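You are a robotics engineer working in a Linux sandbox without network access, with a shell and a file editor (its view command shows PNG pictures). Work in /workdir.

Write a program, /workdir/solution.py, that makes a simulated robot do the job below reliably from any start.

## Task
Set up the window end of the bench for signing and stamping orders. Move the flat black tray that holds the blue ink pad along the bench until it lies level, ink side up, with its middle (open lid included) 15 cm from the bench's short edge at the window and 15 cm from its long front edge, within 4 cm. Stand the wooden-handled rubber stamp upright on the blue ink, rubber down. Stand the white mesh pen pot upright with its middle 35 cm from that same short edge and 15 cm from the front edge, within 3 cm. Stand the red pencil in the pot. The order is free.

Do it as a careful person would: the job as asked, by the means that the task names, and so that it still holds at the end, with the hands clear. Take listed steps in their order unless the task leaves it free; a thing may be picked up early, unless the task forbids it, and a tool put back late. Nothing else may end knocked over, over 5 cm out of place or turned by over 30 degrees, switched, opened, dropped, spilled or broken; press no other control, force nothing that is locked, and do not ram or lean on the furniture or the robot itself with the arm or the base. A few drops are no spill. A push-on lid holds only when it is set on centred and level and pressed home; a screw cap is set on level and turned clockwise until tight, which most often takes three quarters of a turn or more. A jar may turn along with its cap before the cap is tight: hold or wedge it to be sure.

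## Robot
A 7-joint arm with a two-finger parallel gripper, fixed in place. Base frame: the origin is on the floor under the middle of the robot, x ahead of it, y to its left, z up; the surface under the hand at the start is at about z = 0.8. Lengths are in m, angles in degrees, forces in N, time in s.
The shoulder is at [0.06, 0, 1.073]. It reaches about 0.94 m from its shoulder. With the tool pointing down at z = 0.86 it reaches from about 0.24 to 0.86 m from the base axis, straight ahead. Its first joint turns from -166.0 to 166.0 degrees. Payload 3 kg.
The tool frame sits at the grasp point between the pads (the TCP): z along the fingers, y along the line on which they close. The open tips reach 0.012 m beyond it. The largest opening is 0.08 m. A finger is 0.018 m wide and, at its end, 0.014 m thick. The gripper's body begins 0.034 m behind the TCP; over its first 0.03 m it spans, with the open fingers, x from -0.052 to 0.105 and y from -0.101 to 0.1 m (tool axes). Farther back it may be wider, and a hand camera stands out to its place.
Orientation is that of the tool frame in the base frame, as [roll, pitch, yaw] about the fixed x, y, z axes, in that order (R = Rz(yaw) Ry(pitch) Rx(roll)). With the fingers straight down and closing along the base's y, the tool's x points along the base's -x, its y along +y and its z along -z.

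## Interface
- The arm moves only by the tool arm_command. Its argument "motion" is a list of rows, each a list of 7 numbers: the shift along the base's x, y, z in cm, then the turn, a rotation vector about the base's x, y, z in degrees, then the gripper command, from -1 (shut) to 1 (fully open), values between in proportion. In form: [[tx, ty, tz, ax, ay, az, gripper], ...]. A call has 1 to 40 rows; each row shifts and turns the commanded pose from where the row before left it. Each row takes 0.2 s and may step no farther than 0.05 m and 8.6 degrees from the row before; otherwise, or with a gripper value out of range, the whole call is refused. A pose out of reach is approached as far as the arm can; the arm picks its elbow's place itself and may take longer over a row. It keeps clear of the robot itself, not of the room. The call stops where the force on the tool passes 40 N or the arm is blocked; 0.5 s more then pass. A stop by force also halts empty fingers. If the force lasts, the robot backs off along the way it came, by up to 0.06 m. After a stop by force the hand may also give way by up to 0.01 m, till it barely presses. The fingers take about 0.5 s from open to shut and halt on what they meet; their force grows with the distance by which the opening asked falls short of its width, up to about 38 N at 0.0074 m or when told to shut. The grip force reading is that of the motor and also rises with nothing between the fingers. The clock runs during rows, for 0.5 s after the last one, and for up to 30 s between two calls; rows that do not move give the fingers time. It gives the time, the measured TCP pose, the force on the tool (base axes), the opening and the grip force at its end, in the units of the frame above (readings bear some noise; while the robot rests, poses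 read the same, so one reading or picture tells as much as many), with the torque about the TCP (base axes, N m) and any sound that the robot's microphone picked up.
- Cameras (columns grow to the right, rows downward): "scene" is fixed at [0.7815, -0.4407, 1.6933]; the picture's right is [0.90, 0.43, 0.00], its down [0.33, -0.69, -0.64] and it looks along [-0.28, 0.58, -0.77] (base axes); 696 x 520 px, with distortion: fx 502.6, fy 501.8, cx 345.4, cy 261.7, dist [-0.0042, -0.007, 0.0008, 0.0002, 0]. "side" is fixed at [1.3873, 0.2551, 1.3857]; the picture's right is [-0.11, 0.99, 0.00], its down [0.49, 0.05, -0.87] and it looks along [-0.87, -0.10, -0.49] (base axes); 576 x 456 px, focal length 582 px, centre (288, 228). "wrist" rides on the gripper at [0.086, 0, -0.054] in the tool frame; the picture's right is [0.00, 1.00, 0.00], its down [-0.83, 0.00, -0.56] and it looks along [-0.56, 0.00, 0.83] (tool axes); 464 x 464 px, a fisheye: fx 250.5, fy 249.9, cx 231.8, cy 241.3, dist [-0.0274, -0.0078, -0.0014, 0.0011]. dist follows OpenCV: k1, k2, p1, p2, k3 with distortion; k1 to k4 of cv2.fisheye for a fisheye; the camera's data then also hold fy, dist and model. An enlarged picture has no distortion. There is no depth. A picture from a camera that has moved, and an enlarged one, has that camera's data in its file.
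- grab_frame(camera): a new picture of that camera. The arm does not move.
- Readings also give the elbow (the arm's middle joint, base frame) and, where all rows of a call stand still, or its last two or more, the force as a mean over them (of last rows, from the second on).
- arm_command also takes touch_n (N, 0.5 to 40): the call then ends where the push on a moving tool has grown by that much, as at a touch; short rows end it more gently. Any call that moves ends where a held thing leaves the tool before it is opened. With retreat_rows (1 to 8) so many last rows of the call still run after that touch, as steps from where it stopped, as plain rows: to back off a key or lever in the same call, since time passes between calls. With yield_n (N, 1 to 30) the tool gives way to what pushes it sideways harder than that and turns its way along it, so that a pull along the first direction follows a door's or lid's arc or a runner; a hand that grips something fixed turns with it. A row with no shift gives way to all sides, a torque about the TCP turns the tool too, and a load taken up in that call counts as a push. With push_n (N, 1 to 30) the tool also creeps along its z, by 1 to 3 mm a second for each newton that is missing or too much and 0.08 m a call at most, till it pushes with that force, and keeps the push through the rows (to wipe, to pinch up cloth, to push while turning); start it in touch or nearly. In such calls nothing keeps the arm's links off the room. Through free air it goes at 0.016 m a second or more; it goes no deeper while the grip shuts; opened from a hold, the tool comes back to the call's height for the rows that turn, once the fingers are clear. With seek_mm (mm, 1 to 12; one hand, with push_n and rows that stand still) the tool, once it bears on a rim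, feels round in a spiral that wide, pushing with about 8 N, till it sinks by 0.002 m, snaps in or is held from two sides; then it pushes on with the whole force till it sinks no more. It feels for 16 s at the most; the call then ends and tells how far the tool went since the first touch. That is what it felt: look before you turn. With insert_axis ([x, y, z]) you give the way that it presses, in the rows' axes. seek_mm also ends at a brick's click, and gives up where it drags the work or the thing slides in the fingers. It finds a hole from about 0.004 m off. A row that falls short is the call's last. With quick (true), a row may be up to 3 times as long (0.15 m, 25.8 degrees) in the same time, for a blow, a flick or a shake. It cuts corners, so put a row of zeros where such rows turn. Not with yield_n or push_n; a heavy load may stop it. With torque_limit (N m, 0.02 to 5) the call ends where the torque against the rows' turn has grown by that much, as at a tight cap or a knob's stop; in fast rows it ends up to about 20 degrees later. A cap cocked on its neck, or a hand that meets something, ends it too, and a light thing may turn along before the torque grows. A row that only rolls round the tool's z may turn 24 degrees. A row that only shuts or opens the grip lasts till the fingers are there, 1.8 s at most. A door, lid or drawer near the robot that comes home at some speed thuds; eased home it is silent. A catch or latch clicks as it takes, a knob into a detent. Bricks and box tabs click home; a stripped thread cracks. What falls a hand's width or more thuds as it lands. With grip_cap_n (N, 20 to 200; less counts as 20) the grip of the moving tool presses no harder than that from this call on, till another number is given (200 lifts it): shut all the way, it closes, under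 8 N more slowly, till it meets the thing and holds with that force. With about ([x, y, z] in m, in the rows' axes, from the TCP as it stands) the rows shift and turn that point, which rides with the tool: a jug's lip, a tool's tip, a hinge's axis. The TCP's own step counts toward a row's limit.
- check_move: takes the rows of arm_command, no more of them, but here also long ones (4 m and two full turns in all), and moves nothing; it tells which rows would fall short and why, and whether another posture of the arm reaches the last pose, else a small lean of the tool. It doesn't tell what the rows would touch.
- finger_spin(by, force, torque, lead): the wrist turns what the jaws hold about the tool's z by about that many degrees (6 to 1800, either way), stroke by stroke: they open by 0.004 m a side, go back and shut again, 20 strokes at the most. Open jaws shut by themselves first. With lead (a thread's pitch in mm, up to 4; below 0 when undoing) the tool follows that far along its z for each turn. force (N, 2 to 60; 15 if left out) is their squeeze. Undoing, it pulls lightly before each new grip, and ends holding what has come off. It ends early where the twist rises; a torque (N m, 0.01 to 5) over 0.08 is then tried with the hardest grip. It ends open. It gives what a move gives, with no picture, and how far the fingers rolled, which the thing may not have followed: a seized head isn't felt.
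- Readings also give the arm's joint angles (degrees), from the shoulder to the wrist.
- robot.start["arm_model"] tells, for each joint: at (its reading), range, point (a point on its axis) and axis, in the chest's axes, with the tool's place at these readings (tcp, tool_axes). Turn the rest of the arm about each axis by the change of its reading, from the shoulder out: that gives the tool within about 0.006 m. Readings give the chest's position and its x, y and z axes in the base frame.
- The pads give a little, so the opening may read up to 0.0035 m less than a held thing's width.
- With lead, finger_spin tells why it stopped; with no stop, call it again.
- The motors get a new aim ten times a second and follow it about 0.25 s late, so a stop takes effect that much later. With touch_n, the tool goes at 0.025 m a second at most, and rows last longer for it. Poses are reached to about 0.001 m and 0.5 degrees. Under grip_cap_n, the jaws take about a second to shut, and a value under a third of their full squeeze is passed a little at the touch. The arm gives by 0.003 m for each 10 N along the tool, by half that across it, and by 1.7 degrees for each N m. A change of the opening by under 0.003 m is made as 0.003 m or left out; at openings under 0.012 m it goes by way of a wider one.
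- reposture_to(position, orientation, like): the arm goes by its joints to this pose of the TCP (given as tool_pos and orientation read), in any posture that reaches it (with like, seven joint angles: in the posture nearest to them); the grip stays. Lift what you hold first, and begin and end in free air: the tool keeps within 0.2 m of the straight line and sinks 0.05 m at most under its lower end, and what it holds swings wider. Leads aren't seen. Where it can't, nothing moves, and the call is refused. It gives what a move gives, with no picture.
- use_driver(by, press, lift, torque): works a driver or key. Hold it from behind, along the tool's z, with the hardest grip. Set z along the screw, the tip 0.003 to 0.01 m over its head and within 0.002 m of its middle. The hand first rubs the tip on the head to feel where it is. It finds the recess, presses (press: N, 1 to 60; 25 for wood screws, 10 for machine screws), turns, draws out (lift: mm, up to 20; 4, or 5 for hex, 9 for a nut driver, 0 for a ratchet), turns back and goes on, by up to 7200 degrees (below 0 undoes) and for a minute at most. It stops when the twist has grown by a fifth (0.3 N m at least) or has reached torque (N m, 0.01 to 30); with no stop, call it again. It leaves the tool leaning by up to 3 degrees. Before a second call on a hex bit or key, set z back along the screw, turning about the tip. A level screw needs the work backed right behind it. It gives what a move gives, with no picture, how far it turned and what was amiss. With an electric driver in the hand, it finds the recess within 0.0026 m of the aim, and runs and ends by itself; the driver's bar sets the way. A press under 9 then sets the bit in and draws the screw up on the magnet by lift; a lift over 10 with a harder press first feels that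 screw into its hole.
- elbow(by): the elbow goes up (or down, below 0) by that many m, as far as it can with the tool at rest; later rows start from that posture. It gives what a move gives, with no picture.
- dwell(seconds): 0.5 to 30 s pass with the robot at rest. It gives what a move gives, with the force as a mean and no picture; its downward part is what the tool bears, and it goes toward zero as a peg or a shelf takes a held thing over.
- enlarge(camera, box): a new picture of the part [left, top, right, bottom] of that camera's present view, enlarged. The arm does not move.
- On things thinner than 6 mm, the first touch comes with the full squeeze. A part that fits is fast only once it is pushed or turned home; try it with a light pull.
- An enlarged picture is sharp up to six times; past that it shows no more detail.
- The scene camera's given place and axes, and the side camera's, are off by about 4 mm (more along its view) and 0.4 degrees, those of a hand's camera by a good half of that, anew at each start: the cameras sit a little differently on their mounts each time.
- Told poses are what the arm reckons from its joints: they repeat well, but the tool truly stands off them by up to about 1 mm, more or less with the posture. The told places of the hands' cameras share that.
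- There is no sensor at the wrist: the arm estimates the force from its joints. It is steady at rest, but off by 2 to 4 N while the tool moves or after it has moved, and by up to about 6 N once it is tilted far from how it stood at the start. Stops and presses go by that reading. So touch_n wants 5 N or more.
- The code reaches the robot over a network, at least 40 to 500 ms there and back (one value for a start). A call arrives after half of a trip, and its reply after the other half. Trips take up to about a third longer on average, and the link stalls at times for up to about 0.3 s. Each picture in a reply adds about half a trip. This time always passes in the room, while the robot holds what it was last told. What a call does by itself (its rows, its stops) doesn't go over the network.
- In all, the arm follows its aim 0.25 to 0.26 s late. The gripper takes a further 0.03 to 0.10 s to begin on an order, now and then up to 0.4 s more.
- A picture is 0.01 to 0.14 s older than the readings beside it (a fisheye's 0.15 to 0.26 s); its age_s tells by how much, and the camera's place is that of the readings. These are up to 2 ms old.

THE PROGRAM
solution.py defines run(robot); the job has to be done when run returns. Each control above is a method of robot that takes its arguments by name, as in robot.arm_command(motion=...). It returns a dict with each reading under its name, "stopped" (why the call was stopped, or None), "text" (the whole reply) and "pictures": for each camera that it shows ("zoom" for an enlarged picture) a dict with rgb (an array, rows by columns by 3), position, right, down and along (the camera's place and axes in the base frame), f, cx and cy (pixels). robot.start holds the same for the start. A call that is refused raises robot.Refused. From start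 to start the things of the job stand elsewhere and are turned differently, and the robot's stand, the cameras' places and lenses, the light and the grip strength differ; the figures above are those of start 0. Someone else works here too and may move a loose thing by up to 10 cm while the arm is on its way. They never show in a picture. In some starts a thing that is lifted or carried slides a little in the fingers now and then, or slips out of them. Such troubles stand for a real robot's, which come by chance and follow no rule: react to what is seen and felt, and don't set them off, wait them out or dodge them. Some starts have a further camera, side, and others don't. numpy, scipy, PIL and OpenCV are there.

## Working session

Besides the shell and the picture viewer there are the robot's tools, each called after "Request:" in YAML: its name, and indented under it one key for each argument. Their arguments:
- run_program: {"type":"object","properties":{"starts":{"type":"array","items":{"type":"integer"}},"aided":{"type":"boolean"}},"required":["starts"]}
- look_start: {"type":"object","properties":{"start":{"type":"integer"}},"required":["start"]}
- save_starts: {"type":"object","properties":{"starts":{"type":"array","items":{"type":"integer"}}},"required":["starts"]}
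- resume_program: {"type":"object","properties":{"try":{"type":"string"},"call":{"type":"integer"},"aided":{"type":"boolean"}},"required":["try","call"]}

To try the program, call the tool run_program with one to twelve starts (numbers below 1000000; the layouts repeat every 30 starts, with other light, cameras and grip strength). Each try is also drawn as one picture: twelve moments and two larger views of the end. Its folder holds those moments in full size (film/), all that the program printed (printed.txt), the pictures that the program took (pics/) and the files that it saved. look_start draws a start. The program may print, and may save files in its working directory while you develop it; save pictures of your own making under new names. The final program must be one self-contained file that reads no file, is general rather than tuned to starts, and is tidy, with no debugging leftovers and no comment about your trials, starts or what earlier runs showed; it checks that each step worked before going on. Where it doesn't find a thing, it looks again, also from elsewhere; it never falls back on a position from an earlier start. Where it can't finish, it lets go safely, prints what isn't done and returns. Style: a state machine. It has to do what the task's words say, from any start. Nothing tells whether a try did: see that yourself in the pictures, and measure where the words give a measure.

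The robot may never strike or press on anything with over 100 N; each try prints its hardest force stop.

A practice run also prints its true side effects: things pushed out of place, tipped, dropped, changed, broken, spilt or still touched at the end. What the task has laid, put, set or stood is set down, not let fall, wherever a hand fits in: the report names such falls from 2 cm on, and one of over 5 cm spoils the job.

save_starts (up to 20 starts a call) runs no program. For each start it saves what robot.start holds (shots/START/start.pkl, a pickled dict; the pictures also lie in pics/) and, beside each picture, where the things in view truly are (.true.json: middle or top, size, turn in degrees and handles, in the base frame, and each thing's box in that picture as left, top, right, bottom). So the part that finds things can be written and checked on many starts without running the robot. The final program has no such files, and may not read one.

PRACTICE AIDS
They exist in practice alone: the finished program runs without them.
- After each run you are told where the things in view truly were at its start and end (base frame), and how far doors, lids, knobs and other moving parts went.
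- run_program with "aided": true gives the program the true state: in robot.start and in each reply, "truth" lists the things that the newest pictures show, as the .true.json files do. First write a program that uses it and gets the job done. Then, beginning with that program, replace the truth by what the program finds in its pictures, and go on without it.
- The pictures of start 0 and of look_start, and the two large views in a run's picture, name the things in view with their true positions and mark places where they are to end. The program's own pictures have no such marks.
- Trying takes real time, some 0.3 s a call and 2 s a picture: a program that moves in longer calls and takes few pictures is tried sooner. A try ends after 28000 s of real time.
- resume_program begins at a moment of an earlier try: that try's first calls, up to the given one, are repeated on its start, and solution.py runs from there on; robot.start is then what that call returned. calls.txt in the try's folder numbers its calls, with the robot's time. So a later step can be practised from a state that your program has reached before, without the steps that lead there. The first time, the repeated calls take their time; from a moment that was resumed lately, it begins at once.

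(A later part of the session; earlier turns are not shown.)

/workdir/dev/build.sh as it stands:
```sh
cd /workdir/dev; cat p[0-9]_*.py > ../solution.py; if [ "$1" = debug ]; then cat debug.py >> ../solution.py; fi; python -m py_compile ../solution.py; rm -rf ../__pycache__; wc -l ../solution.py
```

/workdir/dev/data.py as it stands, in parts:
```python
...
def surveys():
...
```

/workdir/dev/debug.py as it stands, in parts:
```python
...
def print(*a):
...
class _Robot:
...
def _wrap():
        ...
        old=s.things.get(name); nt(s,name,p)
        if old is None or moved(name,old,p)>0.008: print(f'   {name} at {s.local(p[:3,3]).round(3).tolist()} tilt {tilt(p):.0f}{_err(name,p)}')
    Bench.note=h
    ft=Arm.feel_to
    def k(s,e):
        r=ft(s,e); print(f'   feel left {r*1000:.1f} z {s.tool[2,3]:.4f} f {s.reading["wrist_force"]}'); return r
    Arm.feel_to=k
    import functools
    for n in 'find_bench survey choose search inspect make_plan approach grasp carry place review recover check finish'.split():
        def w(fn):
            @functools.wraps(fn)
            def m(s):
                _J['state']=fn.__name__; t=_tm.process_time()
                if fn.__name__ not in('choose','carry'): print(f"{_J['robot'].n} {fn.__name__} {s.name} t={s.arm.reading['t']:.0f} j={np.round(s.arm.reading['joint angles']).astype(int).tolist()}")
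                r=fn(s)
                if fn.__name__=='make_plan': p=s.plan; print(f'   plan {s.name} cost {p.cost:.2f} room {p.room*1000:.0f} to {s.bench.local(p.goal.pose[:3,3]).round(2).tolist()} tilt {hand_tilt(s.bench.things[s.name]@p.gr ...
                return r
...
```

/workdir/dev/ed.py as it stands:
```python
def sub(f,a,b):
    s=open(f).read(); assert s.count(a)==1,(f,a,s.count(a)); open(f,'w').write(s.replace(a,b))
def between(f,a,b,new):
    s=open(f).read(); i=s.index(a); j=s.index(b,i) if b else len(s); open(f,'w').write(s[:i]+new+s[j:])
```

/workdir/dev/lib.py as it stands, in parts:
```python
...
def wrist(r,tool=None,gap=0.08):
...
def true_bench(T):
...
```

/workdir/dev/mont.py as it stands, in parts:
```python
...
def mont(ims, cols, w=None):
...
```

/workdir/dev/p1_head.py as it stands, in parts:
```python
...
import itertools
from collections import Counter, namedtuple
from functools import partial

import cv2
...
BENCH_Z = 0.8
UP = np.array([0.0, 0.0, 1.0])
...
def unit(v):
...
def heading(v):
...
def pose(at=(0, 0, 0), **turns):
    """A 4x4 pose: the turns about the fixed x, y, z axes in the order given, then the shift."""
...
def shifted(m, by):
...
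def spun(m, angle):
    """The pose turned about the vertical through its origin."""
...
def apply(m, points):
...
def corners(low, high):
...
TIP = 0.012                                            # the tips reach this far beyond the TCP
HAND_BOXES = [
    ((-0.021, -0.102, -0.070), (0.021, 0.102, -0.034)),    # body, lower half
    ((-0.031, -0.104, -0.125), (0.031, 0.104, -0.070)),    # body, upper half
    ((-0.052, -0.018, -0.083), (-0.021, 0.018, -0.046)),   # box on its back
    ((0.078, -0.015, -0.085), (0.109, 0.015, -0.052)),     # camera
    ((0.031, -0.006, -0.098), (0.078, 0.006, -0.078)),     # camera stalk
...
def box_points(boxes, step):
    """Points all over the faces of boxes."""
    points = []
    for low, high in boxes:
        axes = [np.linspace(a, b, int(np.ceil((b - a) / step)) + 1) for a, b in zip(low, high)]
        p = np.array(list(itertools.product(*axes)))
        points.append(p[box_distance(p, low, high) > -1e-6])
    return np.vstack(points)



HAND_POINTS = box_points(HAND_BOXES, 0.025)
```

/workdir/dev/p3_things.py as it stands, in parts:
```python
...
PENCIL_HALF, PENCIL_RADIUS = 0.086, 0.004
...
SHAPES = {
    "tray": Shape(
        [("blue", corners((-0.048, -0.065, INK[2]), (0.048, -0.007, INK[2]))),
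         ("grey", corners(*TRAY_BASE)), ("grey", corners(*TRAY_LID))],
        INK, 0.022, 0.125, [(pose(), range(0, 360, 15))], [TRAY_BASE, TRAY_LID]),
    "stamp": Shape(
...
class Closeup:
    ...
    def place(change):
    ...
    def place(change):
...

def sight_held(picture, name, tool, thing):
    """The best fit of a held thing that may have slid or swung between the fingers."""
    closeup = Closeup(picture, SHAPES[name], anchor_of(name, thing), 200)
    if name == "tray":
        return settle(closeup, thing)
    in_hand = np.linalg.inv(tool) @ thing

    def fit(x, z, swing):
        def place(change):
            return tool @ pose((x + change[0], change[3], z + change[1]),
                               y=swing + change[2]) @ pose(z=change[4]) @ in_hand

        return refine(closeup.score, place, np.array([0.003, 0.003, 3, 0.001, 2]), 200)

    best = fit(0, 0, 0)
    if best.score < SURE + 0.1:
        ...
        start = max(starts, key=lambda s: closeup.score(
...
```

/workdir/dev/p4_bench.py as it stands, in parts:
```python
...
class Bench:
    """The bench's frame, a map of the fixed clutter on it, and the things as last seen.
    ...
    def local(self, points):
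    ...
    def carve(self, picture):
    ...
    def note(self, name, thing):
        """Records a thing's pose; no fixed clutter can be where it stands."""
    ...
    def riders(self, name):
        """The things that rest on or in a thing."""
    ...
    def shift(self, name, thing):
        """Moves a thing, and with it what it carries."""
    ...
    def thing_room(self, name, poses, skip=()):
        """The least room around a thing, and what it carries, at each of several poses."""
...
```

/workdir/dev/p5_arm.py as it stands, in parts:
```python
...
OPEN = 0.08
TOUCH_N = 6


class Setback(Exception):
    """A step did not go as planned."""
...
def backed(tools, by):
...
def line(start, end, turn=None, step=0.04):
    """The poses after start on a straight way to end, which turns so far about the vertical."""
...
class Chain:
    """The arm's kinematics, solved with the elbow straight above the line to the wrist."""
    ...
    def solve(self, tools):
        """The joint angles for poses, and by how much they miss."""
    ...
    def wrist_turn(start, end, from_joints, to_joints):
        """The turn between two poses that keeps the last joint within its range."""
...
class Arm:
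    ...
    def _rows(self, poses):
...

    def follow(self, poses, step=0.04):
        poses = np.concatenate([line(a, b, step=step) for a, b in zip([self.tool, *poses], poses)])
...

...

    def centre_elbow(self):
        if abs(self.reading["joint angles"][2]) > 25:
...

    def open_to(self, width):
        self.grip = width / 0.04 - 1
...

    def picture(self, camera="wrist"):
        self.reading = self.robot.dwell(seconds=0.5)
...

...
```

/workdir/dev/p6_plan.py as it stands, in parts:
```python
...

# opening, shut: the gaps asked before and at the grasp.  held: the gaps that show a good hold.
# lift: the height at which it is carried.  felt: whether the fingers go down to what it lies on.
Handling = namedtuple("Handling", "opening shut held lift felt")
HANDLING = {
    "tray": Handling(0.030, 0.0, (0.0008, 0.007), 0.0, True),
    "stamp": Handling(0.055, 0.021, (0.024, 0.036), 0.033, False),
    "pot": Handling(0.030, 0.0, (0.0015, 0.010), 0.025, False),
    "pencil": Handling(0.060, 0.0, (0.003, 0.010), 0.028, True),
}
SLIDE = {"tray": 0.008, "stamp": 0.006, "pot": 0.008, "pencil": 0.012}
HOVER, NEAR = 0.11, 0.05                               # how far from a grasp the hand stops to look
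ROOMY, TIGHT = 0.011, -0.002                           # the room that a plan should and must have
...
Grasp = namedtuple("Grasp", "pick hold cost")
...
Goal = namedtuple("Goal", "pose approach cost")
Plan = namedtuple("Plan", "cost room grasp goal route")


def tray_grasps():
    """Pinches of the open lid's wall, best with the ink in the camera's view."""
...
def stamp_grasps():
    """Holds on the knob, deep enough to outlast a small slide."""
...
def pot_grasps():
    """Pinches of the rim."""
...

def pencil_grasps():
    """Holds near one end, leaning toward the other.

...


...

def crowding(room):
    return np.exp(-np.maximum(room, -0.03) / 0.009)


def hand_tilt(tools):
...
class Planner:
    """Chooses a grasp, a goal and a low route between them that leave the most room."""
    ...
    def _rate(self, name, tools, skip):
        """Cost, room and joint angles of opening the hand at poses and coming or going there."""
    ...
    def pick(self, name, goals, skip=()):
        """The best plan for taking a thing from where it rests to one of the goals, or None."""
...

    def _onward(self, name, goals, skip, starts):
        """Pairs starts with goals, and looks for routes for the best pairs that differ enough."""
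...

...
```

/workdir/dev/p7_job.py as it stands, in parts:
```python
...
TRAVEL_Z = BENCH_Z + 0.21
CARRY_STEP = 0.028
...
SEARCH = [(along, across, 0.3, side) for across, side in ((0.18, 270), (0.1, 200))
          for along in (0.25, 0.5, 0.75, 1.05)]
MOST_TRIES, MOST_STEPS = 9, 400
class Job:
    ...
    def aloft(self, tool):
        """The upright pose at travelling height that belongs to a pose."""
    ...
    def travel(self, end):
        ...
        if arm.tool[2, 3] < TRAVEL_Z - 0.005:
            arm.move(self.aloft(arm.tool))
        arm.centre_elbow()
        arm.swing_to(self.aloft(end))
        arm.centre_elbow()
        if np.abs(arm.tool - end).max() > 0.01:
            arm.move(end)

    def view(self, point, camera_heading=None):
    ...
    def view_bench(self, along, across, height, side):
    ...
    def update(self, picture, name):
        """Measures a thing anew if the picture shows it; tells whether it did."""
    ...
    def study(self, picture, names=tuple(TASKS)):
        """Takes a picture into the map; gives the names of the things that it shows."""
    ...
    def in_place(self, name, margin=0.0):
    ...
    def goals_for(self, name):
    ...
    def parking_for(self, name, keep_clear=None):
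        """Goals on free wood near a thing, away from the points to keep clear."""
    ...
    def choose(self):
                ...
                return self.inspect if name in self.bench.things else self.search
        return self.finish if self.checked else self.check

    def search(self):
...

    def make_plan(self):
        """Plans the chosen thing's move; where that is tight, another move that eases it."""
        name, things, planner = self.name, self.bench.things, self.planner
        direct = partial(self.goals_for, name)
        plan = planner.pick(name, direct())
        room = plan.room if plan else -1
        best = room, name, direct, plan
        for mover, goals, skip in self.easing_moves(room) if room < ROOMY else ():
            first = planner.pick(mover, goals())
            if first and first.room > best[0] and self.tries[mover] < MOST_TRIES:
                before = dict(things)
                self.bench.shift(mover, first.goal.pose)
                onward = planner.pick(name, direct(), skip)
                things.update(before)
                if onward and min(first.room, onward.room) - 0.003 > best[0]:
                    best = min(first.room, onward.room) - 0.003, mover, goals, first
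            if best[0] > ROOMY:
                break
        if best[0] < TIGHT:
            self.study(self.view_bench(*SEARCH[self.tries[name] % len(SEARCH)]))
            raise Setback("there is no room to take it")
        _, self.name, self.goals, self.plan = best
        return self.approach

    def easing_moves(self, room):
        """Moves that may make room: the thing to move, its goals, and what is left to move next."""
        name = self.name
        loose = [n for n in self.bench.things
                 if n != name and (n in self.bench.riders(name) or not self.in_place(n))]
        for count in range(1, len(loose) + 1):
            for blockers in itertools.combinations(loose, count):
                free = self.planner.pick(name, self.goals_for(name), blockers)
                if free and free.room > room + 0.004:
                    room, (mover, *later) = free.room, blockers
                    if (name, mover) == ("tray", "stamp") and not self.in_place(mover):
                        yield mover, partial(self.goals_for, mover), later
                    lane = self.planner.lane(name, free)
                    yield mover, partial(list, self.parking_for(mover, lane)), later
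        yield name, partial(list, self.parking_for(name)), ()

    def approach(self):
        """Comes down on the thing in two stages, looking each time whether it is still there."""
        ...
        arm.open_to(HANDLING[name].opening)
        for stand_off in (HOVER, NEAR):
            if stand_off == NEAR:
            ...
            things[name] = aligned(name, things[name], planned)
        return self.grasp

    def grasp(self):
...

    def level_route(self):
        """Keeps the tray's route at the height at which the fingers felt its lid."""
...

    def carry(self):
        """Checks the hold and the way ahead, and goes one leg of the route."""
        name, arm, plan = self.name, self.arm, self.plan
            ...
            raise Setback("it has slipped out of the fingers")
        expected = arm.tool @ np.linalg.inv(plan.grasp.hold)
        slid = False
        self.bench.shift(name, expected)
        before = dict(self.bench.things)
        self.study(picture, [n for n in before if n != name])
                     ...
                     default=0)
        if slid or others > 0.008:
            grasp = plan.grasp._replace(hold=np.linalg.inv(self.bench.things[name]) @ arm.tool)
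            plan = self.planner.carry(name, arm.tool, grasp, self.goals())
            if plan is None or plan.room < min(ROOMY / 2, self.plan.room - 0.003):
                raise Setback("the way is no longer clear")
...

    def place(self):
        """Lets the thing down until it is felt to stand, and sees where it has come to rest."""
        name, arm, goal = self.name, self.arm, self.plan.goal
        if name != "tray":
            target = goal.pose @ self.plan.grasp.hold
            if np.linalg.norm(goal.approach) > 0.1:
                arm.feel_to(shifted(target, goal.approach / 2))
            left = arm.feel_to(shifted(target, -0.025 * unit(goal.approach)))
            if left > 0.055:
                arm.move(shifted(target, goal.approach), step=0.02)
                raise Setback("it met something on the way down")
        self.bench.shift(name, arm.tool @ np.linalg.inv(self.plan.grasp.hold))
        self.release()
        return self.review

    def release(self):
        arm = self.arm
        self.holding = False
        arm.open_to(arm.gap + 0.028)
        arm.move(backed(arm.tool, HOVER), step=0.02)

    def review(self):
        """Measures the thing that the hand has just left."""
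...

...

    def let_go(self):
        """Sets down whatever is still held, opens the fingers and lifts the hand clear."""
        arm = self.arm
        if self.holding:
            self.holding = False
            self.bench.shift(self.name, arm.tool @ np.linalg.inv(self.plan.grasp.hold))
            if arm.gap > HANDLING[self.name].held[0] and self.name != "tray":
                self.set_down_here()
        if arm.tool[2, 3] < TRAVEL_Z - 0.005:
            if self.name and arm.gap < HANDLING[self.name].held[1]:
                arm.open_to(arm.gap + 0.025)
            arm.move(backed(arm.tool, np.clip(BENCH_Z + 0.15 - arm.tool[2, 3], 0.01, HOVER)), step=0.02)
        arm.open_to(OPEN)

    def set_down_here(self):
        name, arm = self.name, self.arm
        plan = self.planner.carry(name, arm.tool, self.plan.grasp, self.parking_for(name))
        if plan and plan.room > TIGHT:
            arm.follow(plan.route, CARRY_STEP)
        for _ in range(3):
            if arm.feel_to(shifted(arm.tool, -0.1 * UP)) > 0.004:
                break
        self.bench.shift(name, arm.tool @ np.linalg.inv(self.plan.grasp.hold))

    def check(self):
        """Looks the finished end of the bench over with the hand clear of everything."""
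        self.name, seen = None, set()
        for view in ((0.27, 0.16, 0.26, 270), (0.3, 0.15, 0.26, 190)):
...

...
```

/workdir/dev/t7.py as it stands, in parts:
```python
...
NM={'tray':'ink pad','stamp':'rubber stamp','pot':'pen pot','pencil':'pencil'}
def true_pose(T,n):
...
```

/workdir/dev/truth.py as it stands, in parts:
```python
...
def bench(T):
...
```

```bash
cd /workdir/dev && cp -r . /tmp/dev_bak_1 2>/dev/null; cat > e1.py <<'EOF'
from ed import *
sub('p1_head.py','from collections import Counter, namedtuple\n','from collections import Counter, namedtuple\nfrom contextlib import suppress\n')
sub('p1_head.py','    return np.vstack(points)\n\n\n\nHAND_POINTS = box_points(HAND_BOXES, 0.025)\n','    return np.vstack(points)\n\n\nHAND_POINTS = box_points(HAND_BOXES, 0.025)\n\n')
between('p3_things.py','\n\ndef sight_held',None,'')
# arm
sub('p5_arm.py','TOUCH_N = 6\n','TOUCH_N = 6\nGENTLE_GRIP_N, FULL_GRIP_N = 20, 200\n')
between('p5_arm.py','    def follow(self','    def centre_elbow','''    def follow(self, poses, step=0.04, slack=0.008):
        poses = np.concatenate([line(a, b, step=step) for a, b in zip([self.tool, *poses], poses)])
        for first in range(0, len(poses), 40):
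            self.reading = self.robot.arm_command(motion=self._rows(poses[first:first + 40]))
            if self.reading["stopped"]:
                raise Setback(self.reading["stopped"])
        if np.linalg.norm(self.tool[:3, 3] - poses[-1, :3, 3]) > slack:
            raise Setback("the arm fell short")

    def move(self, end, turn=None, step=0.04, slack=0.008):
        self.follow(line(self.tool, end, turn, step), slack=slack)

    def feel_to(self, end, step=0.003):
        """Goes slowly toward a pose until something is touched; gives the way that is left."""
        self.reading = self.robot.arm_command(
            motion=self._rows(line(self.tool, end, step=step)[:40]), touch_n=TOUCH_N)
        return np.linalg.norm(self.tool[:3, 3] - end[:3, 3])

    def back_off(self, by):
        """Draws the fingers straight back, as far as the arm can."""
        self.move(backed(self.tool, by), step=0.02, slack=by)

    def swing_to(self, end):
        """Moves through free air, turning the way that the wrist can."""
        joints = self.chain.solve(np.array([self.tool, end]))[0]
        joints[0, 6] += 360 * np.round((self.reading["joint angles"][6] - joints[0, 6]) / 360)
        self.move(end, Chain.wrist_turn(self.tool, end, *joints), slack=0.05)

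''')
between('p5_arm.py','    def open_to(','    def picture(','''    def open_to(self, width, force=FULL_GRIP_N):
        self.grip = width / 0.04 - 1
        self.reading = self.robot.arm_command(motion=[[0, 0, 0, 0, 0, 0, self.grip]],
                                              grip_cap_n=force)

''')
# plan
between('p6_plan.py','# opening, shut','HOVER, NEAR','''# opening, shut: the gaps asked before and at the grasp.  held: the gaps that show a good hold.
# lift: the height at which it is carried.  felt: whether the fingers go down to what it lies on.
# beyond: how far below its goal it is let down if no touch is felt.
Handling = namedtuple("Handling", "opening shut held lift felt beyond")
HANDLING = {
    "tray": Handling(0.030, 0.0, (0.0008, 0.007), 0.0, True, 0.0),
    "stamp": Handling(0.055, 0.021, (0.024, 0.036), 0.033, False, 0.025),
    "pot": Handling(0.030, 0.0, (0.0015, 0.010), 0.025, False, 0.025),
    "pencil": Handling(0.060, 0.0, (0.003, 0.010), 0.028, True, 0.001),
}
''')
sub('p6_plan.py','Plan = namedtuple("Plan", "cost room grasp goal route")\n','''# A plan without a route rakes the thing to its goal with open fingers.
Plan = namedtuple("Plan", "cost room grasp goal route")
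''')
between('p6_plan.py','def pencil_grasps','def crowding','''def on_the_wood(lean):
    """The fingers over the pencil's axis, leaning toward x, with their lower edge on the bench."""
    angle = np.radians(lean)
    return pose((0, 0, TIP * np.cos(angle) + 0.009 * np.sin(angle) - PENCIL_RADIUS + 0.0005),
                x=180, y=lean)


def pencil_grasps():
    """Holds near one end, leaning toward the other, and holds that only serve to fetch it out.

    Where room is short the hand comes down off-centre, and the closing fingers draw it in.
    """
    for end, back, lean, flip, aside in itertools.product(
            (0, 180), (0.055, 0.042, 0, -0.05), (0, 12, 22, 32), (0, 180), (0, -0.011, 0.011)):
        if lean < 30 or not aside:
            spot, hand = pose(z=end) @ pose((-back, 0, 0)), on_the_wood(-lean) @ pose(z=flip)
            cost = (min(8 * (0.055 - back), 0.15) + abs(lean - 22) / 300 + flip / 450
                    + 16 * abs(aside))
            yield Grasp(spot @ pose((0, aside, 0)) @ hand, spot @ hand, cost)


def pencil_rakes():
    """The open fingers set down side by side behind the pencil, to draw it toward its y."""
    for lean, flip, along in itertools.product((0, 15, 30), (0, 180), (0, -0.025, 0.025)):
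        edge = 0.009 * np.cos(np.radians(lean)) - TIP * np.sin(np.radians(lean))
        tool = pose((along, -edge - 0.011, 0), z=90) @ on_the_wood(lean) @ pose(z=flip)
        yield Grasp(tool, shifted(tool, (0, 0.011 - PENCIL_RADIUS, 0)), 4 * abs(along))


GRASPS = {"tray": list(tray_grasps()), "stamp": list(stamp_grasps()),
          "pot": list(pot_grasps()), "pencil": list(pencil_grasps())}
RAKES = list(pencil_rakes())


''')
sub('p6_plan.py','''    def _onward(self''','''    def rakes(self):
        """For each side and length of stroke, the best plan for raking the pencil sideways."""
        pencil, skip = self.bench.things["pencil"], ("pencil",)
        for side, stroke in itertools.product((0, 180), (0.05, 0.085)):
            turn = pose(z=side)
            stages = np.array([pencil @ turn @ pose((0, far, 0)) @ turn
                               for far in np.linspace(0, stroke, 4)])
            picks = turn @ np.array([rake.pick for rake in RAKES])
            costs, rooms, _ = zip(*[self._rate("pencil", stage @ picks, skip) for stage in stages])
            cost = np.max(costs, axis=0) + [rake.cost for rake in RAKES]
            i = np.argmin(cost)
            ends = self.bench.local(apply(stages[-1], corners(*SHAPES["pencil"].boxes[0])))
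            room = min(np.min(rooms, axis=0)[i], ends[:, 1].min() - 0.03,
                       self.bench.thing_room("pencil", stages[1:]).min())
            if np.isfinite(cost[i]):
                grasp = Grasp(picks[i], turn @ RAKES[i].hold, RAKES[i].cost)
                yield Plan(cost[i], room, grasp, Goal(stages[-1], 0 * UP, 0), None)

    def _onward(self''')
# job
sub('p7_job.py','''            arm.move(self.aloft(arm.tool))
''','''            arm.move(self.aloft(arm.tool), slack=0.03)
''')
sub('p7_job.py','''        if np.abs(arm.tool - end).max() > 0.01:
            arm.move(end)
''','''        if np.abs(arm.tool - end).max() > 0.01:
            arm.move(end, slack=0.03)
''')
sub('p7_job.py','        return self.finish if self.checked else self.check\n','        return self.finish if self.checked or self.tries[None] >= MOST_TRIES else self.check\n')
between('p7_job.py','    def make_plan','    def approach','''    def make_plan(self):
        """Plans the chosen thing's move; where that is tight, another move that eases it."""
        name, things, planner = self.name, self.bench.things, self.planner
        direct = partial(self.goals_for, name)
        plan = planner.pick(name, direct())
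        room = plan.room if plan else -1
        best = room, name, direct, plan
        for mover, goals, first, skip in self.easing_moves(room) if room < ROOMY else ():
            if first and first.room > best[0] and self.tries[mover] < MOST_TRIES:
                before = dict(things)
                self.bench.shift(mover, first.goal.pose)
                onward = planner.pick(name, direct(), skip)
                things.update(before)
                if onward and min(first.room, onward.room) - 0.003 > best[0]:
                    best = min(first.room, onward.room) - 0.003, mover, goals, first
            if best[0] > ROOMY:
                break
        if best[0] < TIGHT:
            self.study(self.view_bench(*SEARCH[self.tries[name] % len(SEARCH)]))
            raise Setback("there is no room to take it")
        _, self.name, self.goals, self.plan = best
        return self.approach

    def easing_moves(self, room):
        """Moves that may make room: the thing to move, its goals, a plan, and what to move next."""
        def move(mover, goals, later=()):
            return mover, goals, self.planner.pick(mover, goals()), later

        name = self.name
        loose = [n for n in self.bench.things
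                 if n != name and (n in self.bench.riders(name) or not self.in_place(n))]
        for count in range(1, len(loose) + 1):
            for blockers in itertools.combinations(loose, count):
                free = self.planner.pick(name, self.goals_for(name), blockers)
                if free and free.room > room + 0.004:
                    room, (mover, *later) = free.room, blockers
                    if (name, mover) == ("tray", "stamp") and not self.in_place(mover):
                        yield move(mover, partial(self.goals_for, mover), later)
                    lane = self.planner.lane(name, free)
                    yield move(mover, partial(list, self.parking_for(mover, lane)), later)
        yield move(name, partial(list, self.parking_for(name)))
        if name == "pencil":
            for plan in sorted(self.planner.rakes(), key=lambda plan: plan.cost):
                yield name, list, plan, ()

''')
between('p7_job.py','        return self.grasp\n','    def level_route','''        return self.rake if self.plan.route is None else self.grasp

    def come_down(self):
        """Brings the open fingers to the planned grasp by feel; gives that pose."""
        arm = self.arm
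        target = self.bench.things[self.name] @ self.plan.grasp.pick
        arm.move(backed(target, NEAR - 0.01))
        arm.feel_to(shifted(target, -0.005 * UP * HANDLING[self.name].felt))
        if arm.tool[2, 3] > target[2, 3] + 0.007:
            raise Setback("the fingers met something on the way down")
        return target

    def rake(self):
        """Draws the pencil sideways with the open fingers, to where they can close on it."""
        arm = self.arm
        self.come_down()
        self.tries["pencil"] += 1
        arm.move(shifted(arm.tool, 0.001 * UP))
        end = self.plan.goal.pose @ self.plan.grasp.hold
        end[2, 3] = arm.tool[2, 3]
        arm.feel_to(end)
        self.bench.shift("pencil", self.plan.goal.pose)
        arm.back_off(HOVER)
        return self.review

    def grasp(self):
        """Shuts the fingers on the thing and lifts it to the height of its route."""
        name, arm, handling = self.name, self.arm, HANDLING[self.name]
        target = self.come_down()
        if name == "tray":
            arm.move(shifted(arm.tool, 0.001 * UP))
        arm.open_to(handling.shut, GENTLE_GRIP_N if name == "pencil" else FULL_GRIP_N)
        if not handling.held[0] < arm.gap < handling.held[1]:
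            raise Setback("the fingers did not get hold of it")
        self.holding = True
        self.tries[name] += 1
        rise = np.clip(self.plan.route[0, 2, 3] - target[2, 3], 0, 0.05)
        arm.move(shifted(arm.tool, rise * UP), step=0.015)
        arm.open_to(handling.shut)
        self.level_route()
        return self.carry

''')
sub('p7_job.py','''        expected = arm.tool @ np.linalg.inv(plan.grasp.hold)
        slid = False
        self.bench.shift(name, expected)
''','''        self.follow_hand()
''')
sub('p7_job.py','''        if slid or others > 0.008:
            grasp = plan.grasp._replace(hold=np.linalg.inv(self.bench.things[name]) @ arm.tool)
            plan = self.planner.carry(name, arm.tool, grasp, self.goals())
''','''        if others > 0.008:
            plan = self.planner.carry(name, arm.tool, plan.grasp, self.goals())
''')
sub('p7_job.py','''    def carry(self):
''','''    def follow_hand(self):
        """Records the held thing where the hand has it."""
        self.bench.shift(self.name, self.arm.tool @ np.linalg.inv(self.plan.grasp.hold))

    def carry(self):
''')
between('p7_job.py','    def place(self)','    def review','''    def place(self):
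        """Lets the thing down until it stands, and takes the hand away."""
        name, arm, goal = self.name, self.arm, self.plan.goal
        if name != "tray":
            target, back = goal.pose @ self.plan.grasp.hold, unit(goal.approach)
            stages = [(0.06, 0.003)] if name == "pencil" else []
            for above, step in stages + [(0.008, 0.003), (-HANDLING[name].beyond, 0.0015)]:
                left = arm.feel_to(shifted(target, above * back), step)
                if left > 0.004:
                    break
            if above + left > 0.03:
                arm.move(shifted(target, goal.approach), step=0.02)
                raise Setback("it met something on the way down")
        self.follow_hand()
        self.holding = False
        arm.open_to(arm.gap + 0.028)
        arm.back_off(HOVER)
        return self.review

''')
between('p7_job.py','    def let_go','    def check','''    def let_go(self):
        """Sets down whatever is still held, opens the fingers and lifts the hand clear."""
        arm = self.arm
        if self.holding:
            self.holding = False
            self.follow_hand()
            if arm.gap > HANDLING[self.name].held[0] and self.name != "tray":
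                self.set_down_here()
        if arm.tool[2, 3] < TRAVEL_Z - 0.005:
            if self.name and arm.gap < HANDLING[self.name].held[1]:
                arm.open_to(arm.gap + 0.025)
            with suppress(Setback):
                arm.back_off(np.clip(BENCH_Z + 0.15 - arm.tool[2, 3], 0.01, HOVER))
        arm.open_to(OPEN)

    def set_down_here(self):
        name, arm = self.name, self.arm
        plan = self.planner.carry(name, arm.tool, self.plan.grasp, self.parking_for(name))
        if plan and plan.room > TIGHT:
            with suppress(Setback):
                arm.follow(plan.route, CARRY_STEP)
        for _ in range(3):
            if arm.feel_to(shifted(arm.tool, -0.1 * UP)) > 0.004:
                break
        self.follow_hand()

''')
sub('debug.py',"approach grasp carry","approach rake grasp carry")
sub('debug.py',"def k(s,e):\n        r=ft(s,e)","def k(s,e,*a):\n        r=ft(s,e,*a)")
sub('debug.py',"n {len(p.route)}","n {'RAKE' if p.route is None else len(p.route)}")
EOF
python e1.py && sh build.sh debug && cat t12.py lib.py
```

```text
1606 ../solution.py
from t7 import *
class R: pass
for s,L,T in surveys():
    if s>=20 or s not in eval(sys.argv[1]): continue
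    r=R(); r.start=L['start']; j=Job(r); b=j.bench=Bench(true_bench(T),(TRAY_SPOT,POT_SPOT)); j.planner=Planner(b,j.arm.chain)
    for v in L:
        if v!='start': b.carve(wrist(L[v]))
    for n in NM: b.note(n,true_pose(T,n))
    out=f'{s:2d}'
    for it in range(8):
        todo=[n for n in TASKS if not j.in_place(n)]
        if not todo: break
        j.name=todo[0]; t0=time.time()
        j.view_bench=lambda *a: wrist(L['v1']); j.study=lambda *a: None
        try: j.make_plan()
        except Setback as e: out+=f' | {j.name} FAIL {j.plan and round(j.plan.room*1000)}'; break
        p=j.plan; out+=f' | {j.name[:3]} c{p.cost:.2f} r{p.room*1000:.0f} t{hand_tilt(b.things[j.name]@p.grasp.pick):.0f}/{hand_tilt(p.goal.pose@p.grasp.hold):.0f} {time.time()-t0:.0f}s'
        b.note(j.name,p.goal.pose)
        if not j.in_place(j.name): out+=f' P{b.local(p.goal.pose[:3,3])[:2].round(2)}'
    print(out,flush=True)
import glob,sys
sys.path.insert(0,'/workdir/dev')
for _f in sorted(glob.glob('/workdir/dev/p[0-9]_*.py')): exec(compile(open(_f).read(),_f,'exec'))
from data import *; from mont import mont
np.set_printoptions(precision=3,suppress=True,linewidth=200)
def tool_of(r):
    m=np.eye(4); m[:3,:3]=Rotation.from_euler('xyz',r['orientation'],degrees=True).as_matrix(); m[:3,3]=r['tool_pos']; return m
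def wrist(r,tool=None,gap=0.08):
    p=r['pictures']['wrist']
    if tool is None:
        A=np.array([p['right'],p['down'],p['along']]); At=np.array([[0,1,0],[-.828,0,-.561],[-.561,0,.828]])
        tool=np.eye(4); tool[:3,:3]=Rotation.from_matrix(A.T@At).as_matrix(); tool[:3,3]=p['position']-tool[:3,:3]@[0.0852,0,-0.0558]
    return Picture(p,tool,gap)
def true_bench(T):
    o,u,v,y=bench(T); return pose([*o,0.8],z=y)
```

```bash
cd /workdir/dev && cat > t19.py <<'EOF'
from t7 import *
class R: pass
N=int(sys.argv[2])
for s,L,T in surveys():
    if s>=20 or s not in eval(sys.argv[1]): continue
    r=R(); r.start=L['start']; j=Job(r); b=j.bench=Bench(true_bench(T),(TRAY_SPOT,POT_SPOT)); j.planner=Planner(b,j.arm.chain)
    for v in L:
        if v!='start': b.carve(wrist(L[v]))
    for n in NM: b.note(n,true_pose(T,n))
    base=dict(b.things); rng=np.random.default_rng(s)
    j.view_bench=lambda *a: None; j.study=lambda *a: None
    for k in range(N):
        b.things.update(base); out=f'{s:2d}'; j.tries.clear()
        if k:
            n=['pencil','stamp','pot','tray'][(k-1)%4]
            for _ in range(100):
                a=rng.uniform(0,360); p=shifted(spun(base[n],rng.uniform(-25,25)),pose(z=a)[:3,0]*rng.uniform(.05,.1))
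                pts=b.local(apply(p,box_points(SHAPES[n].boxes,1)))
                if b.thing_room(n,p[None])[0]>0.008 and pts[:,1].min()>0.01 and pts[:,1].max()<0.3: break
            b.things[n]=p; out+=f' {n}{b.local(p[:3,3])[:2].round(2)}'
        for it in range(10):
            todo=[n for n in TASKS if not j.in_place(n)]
            if not todo: break
            j.name=todo[0]; t0=time.time()
            try: j.make_plan()
            except Setback as e: out+=f' | {j.name} FAIL'; break
            p=j.plan; out+=f' | {j.name[:3]}{"-RAKE"*(p.route is None)} r{p.room*1000:.0f}'
            b.shift(j.name,p.goal.pose)
            if not j.in_place(j.name): out+=f' P{b.local(p.goal.pose[:3,3])[:2].round(2)}'
        print(out,flush=True)
EOF
(timeout 570 python t19.py "range(0,20,2)" 5 > o1 2>&1 &); timeout 570 python t19.py "range(1,20,2)" 5 > o2 2>&1; sleep 5; cat o1 o2 | grep -E "FAIL|P\[|r-|r[0-5] |rror" ; cat o1 o2 | wc -l
```

```text
 4 | tra r18 | sta r12 P[0.29 0.28] | sta r17 | pot r12 | pen r17
 4 pencil[0.86 0.2 ] | tra r18 | sta r12 P[0.29 0.28] | sta r17 | pot r12 | pen r21
 4 stamp[0.35 0.3 ] | tra r18 | sta r31 P[0.32 0.28] | sta r12 | pot r12 | pen r17
 4 pot[0.95 0.16] | tra r18 | sta r12 P[0.29 0.28] | sta r17 | pot r17 | pen r17
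 4 tray[0.57 0.15] | tra r38 | sta r12 P[0.29 0.28] | sta r17 | pot r12 | pen r17
10 | tra r32 | sta r2 P[0.38 0.2 ] | sta r17 | pot r27 | pen r21
10 pencil[0.97 0.12] | tra r32 | sta r2 P[0.38 0.2 ] | sta r17 | pot r44 | pen r12
10 pot[0.93 0.19] | tra r32 | sta r2 P[0.38 0.2 ] | sta r17 | pot r17 | pen r21
10 tray[0.55 0.17] | tra r16 | sta r2 P[0.38 0.2 ] | sta r17 | pot r27 | pen r21
14 | tra r30 | sta r2 | pot r63 | pen r22
14 pencil[1.03 0.13] | tra r30 | sta r2 | pot r71 | pen r21
14 pot[0.92 0.14] | tra r30 | sta r2 | pot r21 | pen r22
14 tray[0.7 0.1] | tra r29 | sta r2 | pot r63 | pen r22
18 | tra r23 | sta r2 | pot r57 | pen r21
18 pencil[0.89 0.17] | tra r23 | sta r2 | pot r68 | pen r21
18 pot[0.71 0.2 ] | tra r36 | sta r2 | pot r53 | pen r21
18 tray[0.58 0.16] | tra r19 | sta r2 | pot r57 | pen r21
 7 | tra r29 | sta r13 P[0.35 0.24] | sta r17 | pot r59 | pen r22
 7 pencil[0.86 0.21] | tra r29 | sta r13 P[0.35 0.24] | sta r17 | pot r59 | pen r13
 7 pot[0.65 0.15] | tra r21 | sta r13 P[0.35 0.24] | sta r17 | pot r72 | pen r22
13 | sta r17 | tra r30 | pot r47 | pencil FAIL
13 stamp[0.51 0.21] | tra r26 | sta r17 | pot r47 | pencil FAIL
13 pot[0.66 0.21] | sta r17 | tra r30 | pot r45 | pencil FAIL
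13 tray[0.64 0.11] | sta r17 | tra r16 | pot r47 | pencil FAIL
15 | sta r27 P[0.62 0.24] | tra r30 | sta r17 | pot r12 | pen r21
15 pencil[1.06 0.12] | sta r27 P[0.62 0.24] | tra r30 | sta r17 | pot r12 | pen r21
15 stamp[0.42 0.13] | sta r36 P[0.68 0.22] | tra r30 | sta r12 | pot r12 | pen r21
15 pot[0.93 0.18] | sta r27 P[0.62 0.24] | tra r30 | sta r17 | pot r47 | pen r21
17 | sta r30 P[0.32 0.28] | tra r24 | sta r17 | pot r57 | pen-RAKE r8 P[0.98 0.16] | pen r12
17 pencil[1.06 0.23] | sta r30 P[0.32 0.28] | tra r24 | sta r17 | pot r57 | pencil FAIL
17 stamp[0.54 0.06] | sta r24 P[0.32 0.28] | tra r24 | sta r13 | pot r57 | pen-RAKE r8 P[0.98 0.16] | pen r12
17 pot[0.66 0.17] | sta r24 P[0.32 0.28] | pot r24 P[0.74 0.24] | tra r30 | sta r17 | pot r34 | pen-RAKE r8 P[0.98 0.16] | pen r12
17 tray[0.83 0.06] | sta r30 P[0.32 0.28] | tra r15 | sta r17 | pot r57 | pen-RAKE r8 P[0.98 0.16] | pen r12
100
```

```bash
cd /workdir/dev && cat > t20.py <<'EOF'
from t7 import *
class R: pass
ims=[]
for s,L,T in surveys():
    if s not in eval(sys.argv[1]): continue
    r=R(); r.start=L['start']; j=Job(r); b=j.bench=Bench(true_bench(T),(TRAY_SPOT,POT_SPOT)); j.planner=pl=Planner(b,j.arm.chain)
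    for v in L:
        if v!='start': b.carve(wrist(L[v]))
    for n in NM: b.note(n,true_pose(T,n))
    b.things['tray']=pose(b.at(.15,.15)); b.things['stamp']=pose(b.at(.15,.15)); b.things['pot']=pose(b.at(.35,.15))
    P=b.things['pencil']; print(s,'pencil ends',b.local(apply(P,np.array([[-.086,0,0],[.086,0,0]]))),'shoulder',b.local(j.arm.chain.shoulder),'dist',np.linalg.norm((P[:3,3]-j.arm.chain.shoulder)[:2]))
    p=pl.pick('pencil',j.goals_for('pencil')); print('direct',p and (p.cost,p.room))
    p=pl.pick('pencil',j.parking_for('pencil')); print('park',p and (p.cost,p.room))
    for p in pl.rakes():
        b.things['pencil']=p.goal.pose; o=pl.pick('pencil',j.goals_for('pencil')); o2=pl.pick('pencil',j.parking_for('pencil')); b.things['pencil']=P
        print('rake',round(p.cost,2),round(p.room,4),b.local(p.goal.pose[:3,3]),'tilt',hand_tilt(P@p.grasp.pick).round(),'onward',o and round(o.room,4),o2 and round(o2.room,4))
    im=np.dstack([b.free[0]*255,b.free[1]*255,b.free[1]*255]).astype(np.uint8).transpose(1,0,2)[::-1]
    im=cv2.resize(im,None,fx=3,fy=3,interpolation=0)
    e=b.local(apply(P,np.array([[-.086,0,0],[.086,0,0]])))[:,:2]; px=[(int((x+.1)/.005*3),int(im.shape[0]-(y+.1)/.005*3)) for x,y in e]; cv2.line(im,*px,(0,0,255),3)
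    ims.append(im); ims.append(cv2.resize(np.ascontiguousarray(L['start']['pictures']['scene']['rgb'][:,:,::-1]),(960,717))[:480+200][100:580])
cv2.imwrite('/workdir/m1.png',mont(ims,2,800))
EOF
python t20.py "[13,17]"
```

```text
13 pencil ends [[1.122 0.122 0.004]
 [1.034 0.27  0.004]] shoulder [ 0.463 -0.437  0.273] dist 0.8830956913041756
direct None
park None
17 pencil ends [[0.901 0.254 0.004]
 [1.072 0.239 0.004]] shoulder [ 0.413 -0.387  0.273] dist 0.8548410700100926
direct (np.float64(43.619377313703026), np.float64(-0.06353277807866851))
park (np.float64(44.28030994269977), np.float64(-0.05565072906367325))
rake 0.69 0.0075 [0.982 0.197 0.004] tilt 30.0 onward -0.0108 0.0046
rake 0.69 0.0075 [0.979 0.162 0.004] tilt 30.0 onward 0.0125 0.0229
```

View /workdir/m1.png

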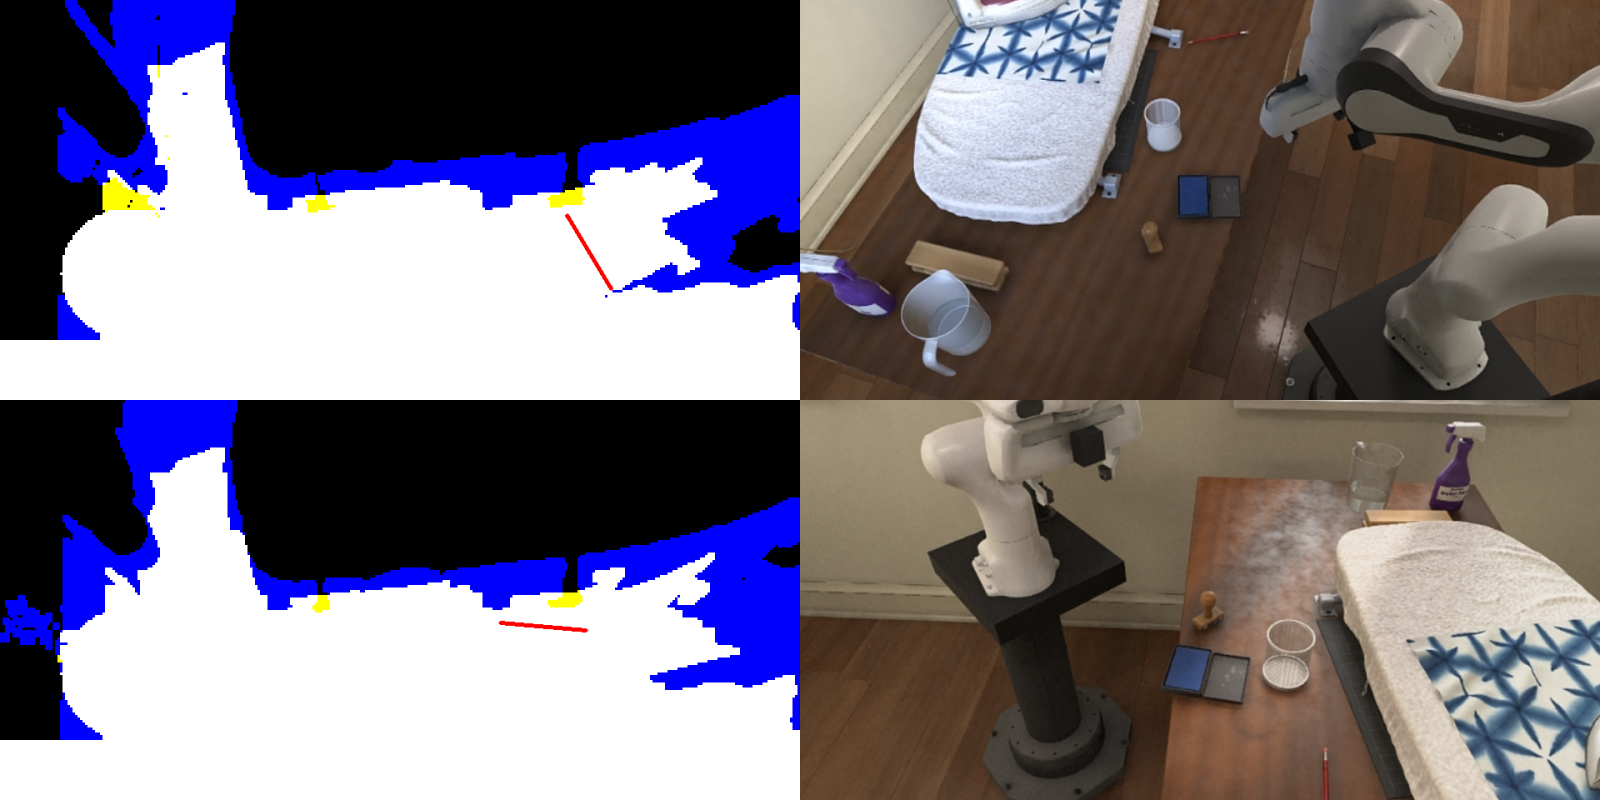

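```bash
cd /workdir/dev && python - <<'EOF'
from ed import *
sub('p6_plan.py','itertools.product((0, 15, 30), (0, 180), (0, -0.025, 0.025))','itertools.product((0, 15, 30, 42), (0, 180), (0, -0.025, 0.025))')
EOF
python t20.py "[13,17]"; cat > t21.py <<'EOF'
from t7 import *
class R: pass
for s,L,T in surveys():
    if s not in eval(sys.argv[1]): continue
    r=R(); r.start=L['start']; j=Job(r); b=j.bench=Bench(true_bench(T),(TRAY_SPOT,POT_SPOT)); j.planner=pl=Planner(b,j.arm.chain)
    for v in L:
        if v!='start': b.carve(wrist(L[v]))
    for n in NM: b.note(n,true_pose(T,n))
    b.free[1][(b.local(b.grid)[...,1]<0.3)]=True
    b._gaps=None
    b.things['tray']=pose(b.at(.15,.15)); b.things['stamp']=pose(b.at(.15,.15)); b.things['pot']=pose(b.at(.35,.15))
    rng=np.random.default_rng(s); j.view_bench=lambda *a: None; j.study=lambda *a: None
    for k in range(int(sys.argv[2])):
        while True:
            p=pose(b.at(rng.uniform(.55,1.15),rng.uniform(.03,.3),.004),z=rng.uniform(0,360))
            pts=b.local(apply(p,box_points(SHAPES['pencil'].boxes,1))); d=np.linalg.norm((p[:3,3]-j.arm.chain.shoulder)[:2])
            if b.thing_room('pencil',p[None])[0]>0.005 and pts[:,1].min()>0.0 and pts[:,1].max()<0.29 and d<0.92 and (d>0.8 or pts[:,1].max()>0.22): break
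        b.things['pencil']=p; out=f'{s} {b.local(p[:3,3])[:2].round(2)} yaw {heading((b.inverse@p)[:3,0])%180:.0f} d {d:.2f}'
        for it in range(5):
            if j.in_place('pencil'): break
            j.name='pencil'
            try: j.make_plan()
            except Setback as e: out+=f' | FAIL'; break
            p=j.plan; out+=f' | {"RAKE "*(p.route is None)}r{p.room*1000:.0f}'
            b.shift(j.name,p.goal.pose)
        print(out,flush=True)
EOF
(timeout 500 python t21.py "[13,0]" 30 > o1 2>&1 &); timeout 500 python t21.py "[17,6]" 30 > o2 2>&1; sleep 15; cat o1 o2 | grep -E "FAIL|RAKE|r-|r[0-5]( |$)|rror" ; cat o1 o2 | wc -l
```

```text
13 pencil ends [[1.122 0.122 0.004]
 [1.034 0.27  0.004]] shoulder [ 0.463 -0.437  0.273] dist 0.8830956913041756
direct None
park None
rake 0.7 0.0094 [1.035 0.17  0.004] tilt 42.0 onward 0.0116 0.0116
rake 0.7 0.0094 [1.005 0.152 0.004] tilt 42.0 onward 0.0206 0.0356
17 pencil ends [[0.901 0.254 0.004]
 [1.072 0.239 0.004]] shoulder [ 0.413 -0.387  0.273] dist 0.8548410700100926
direct (np.float64(43.619377313703026), np.float64(-0.06353277807866851))
park (np.float64(44.28030994269977), np.float64(-0.05565072906367325))
rake 0.69 0.0075 [0.982 0.197 0.004] tilt 30.0 onward -0.0108 0.0046
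rake 0.69 0.0075 [0.979 0.162 0.004] tilt 30.0 onward 0.0125 0.0229
0 [0.56 0.25] yaw 14 d 0.61 | RAKE r8 | r12
0 [0.61 0.2 ] yaw 19 d 0.57 | RAKE r29 | r21
0 [1.12 0.15] yaw 138 d 0.86 | RAKE r11 | r18
0 [0.72 0.19] yaw 64 d 0.61 | RAKE r34 | r16
0 [1.15 0.12] yaw 111 d 0.86 | FAIL
0 [1.14 0.19] yaw 160 d 0.90 | FAIL
0 [0.98 0.24] yaw 153 d 0.81 | RAKE r8 | r17
0 [1.13 0.17] yaw 136 d 0.88 | FAIL
0 [1.11 0.21] yaw 162 d 0.89 | FAIL
13 [1.14 0.11] yaw 158 d 0.87 | FAIL
13 [0.8  0.17] yaw 87 d 0.69 | RAKE r28 | r22
13 [1.04 0.16] yaw 134 d 0.83 | RAKE r34 | r21
13 [1.07 0.13] yaw 141 d 0.84 | RAKE r4 | r21
13 [1.1  0.13] yaw 146 d 0.85 | RAKE r9 | r21
13 [1.11 0.17] yaw 144 d 0.89 | FAIL
13 [0.99 0.25] yaw 158 d 0.87 | FAIL
13 [0.64 0.17] yaw 105 d 0.63 | RAKE r33 | r22
13 [0.63 0.25] yaw 177 d 0.71 | RAKE r12 | r18
6 [0.74 0.24] yaw 163 d 0.73 | RAKE r23 | r18
6 [0.98 0.25] yaw 179 d 0.89 | RAKE r2 | RAKE r11 | r21
6 [0.85 0.16] yaw 56 d 0.73 | RAKE r27 | r21
6 [1.12 0.13] yaw 114 d 0.91 | FAIL
6 [0.67 0.25] yaw 8 d 0.70 | RAKE r23 | r21
6 [0.6  0.26] yaw 10 d 0.69 | RAKE r11 | r18
6 [1.04 0.19] yaw 135 d 0.89 | FAIL
6 [1.04 0.19] yaw 138 d 0.89 | FAIL
17 [0.84 0.26] yaw 170 d 0.78 | RAKE r11 | r18 | r21
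17 [1.09 0.15] yaw 139 d 0.87 | RAKE r11 | r21
17 [1.09 0.18] yaw 102 d 0.88 | RAKE r20 | r21
17 [0.97 0.23] yaw 10 d 0.83 | RAKE r18 | r21
17 [0.9  0.25] yaw 4 d 0.80 | RAKE r11 | r17
17 [0.8  0.24] yaw 7 d 0.74 | RAKE r18 | r21
120
```

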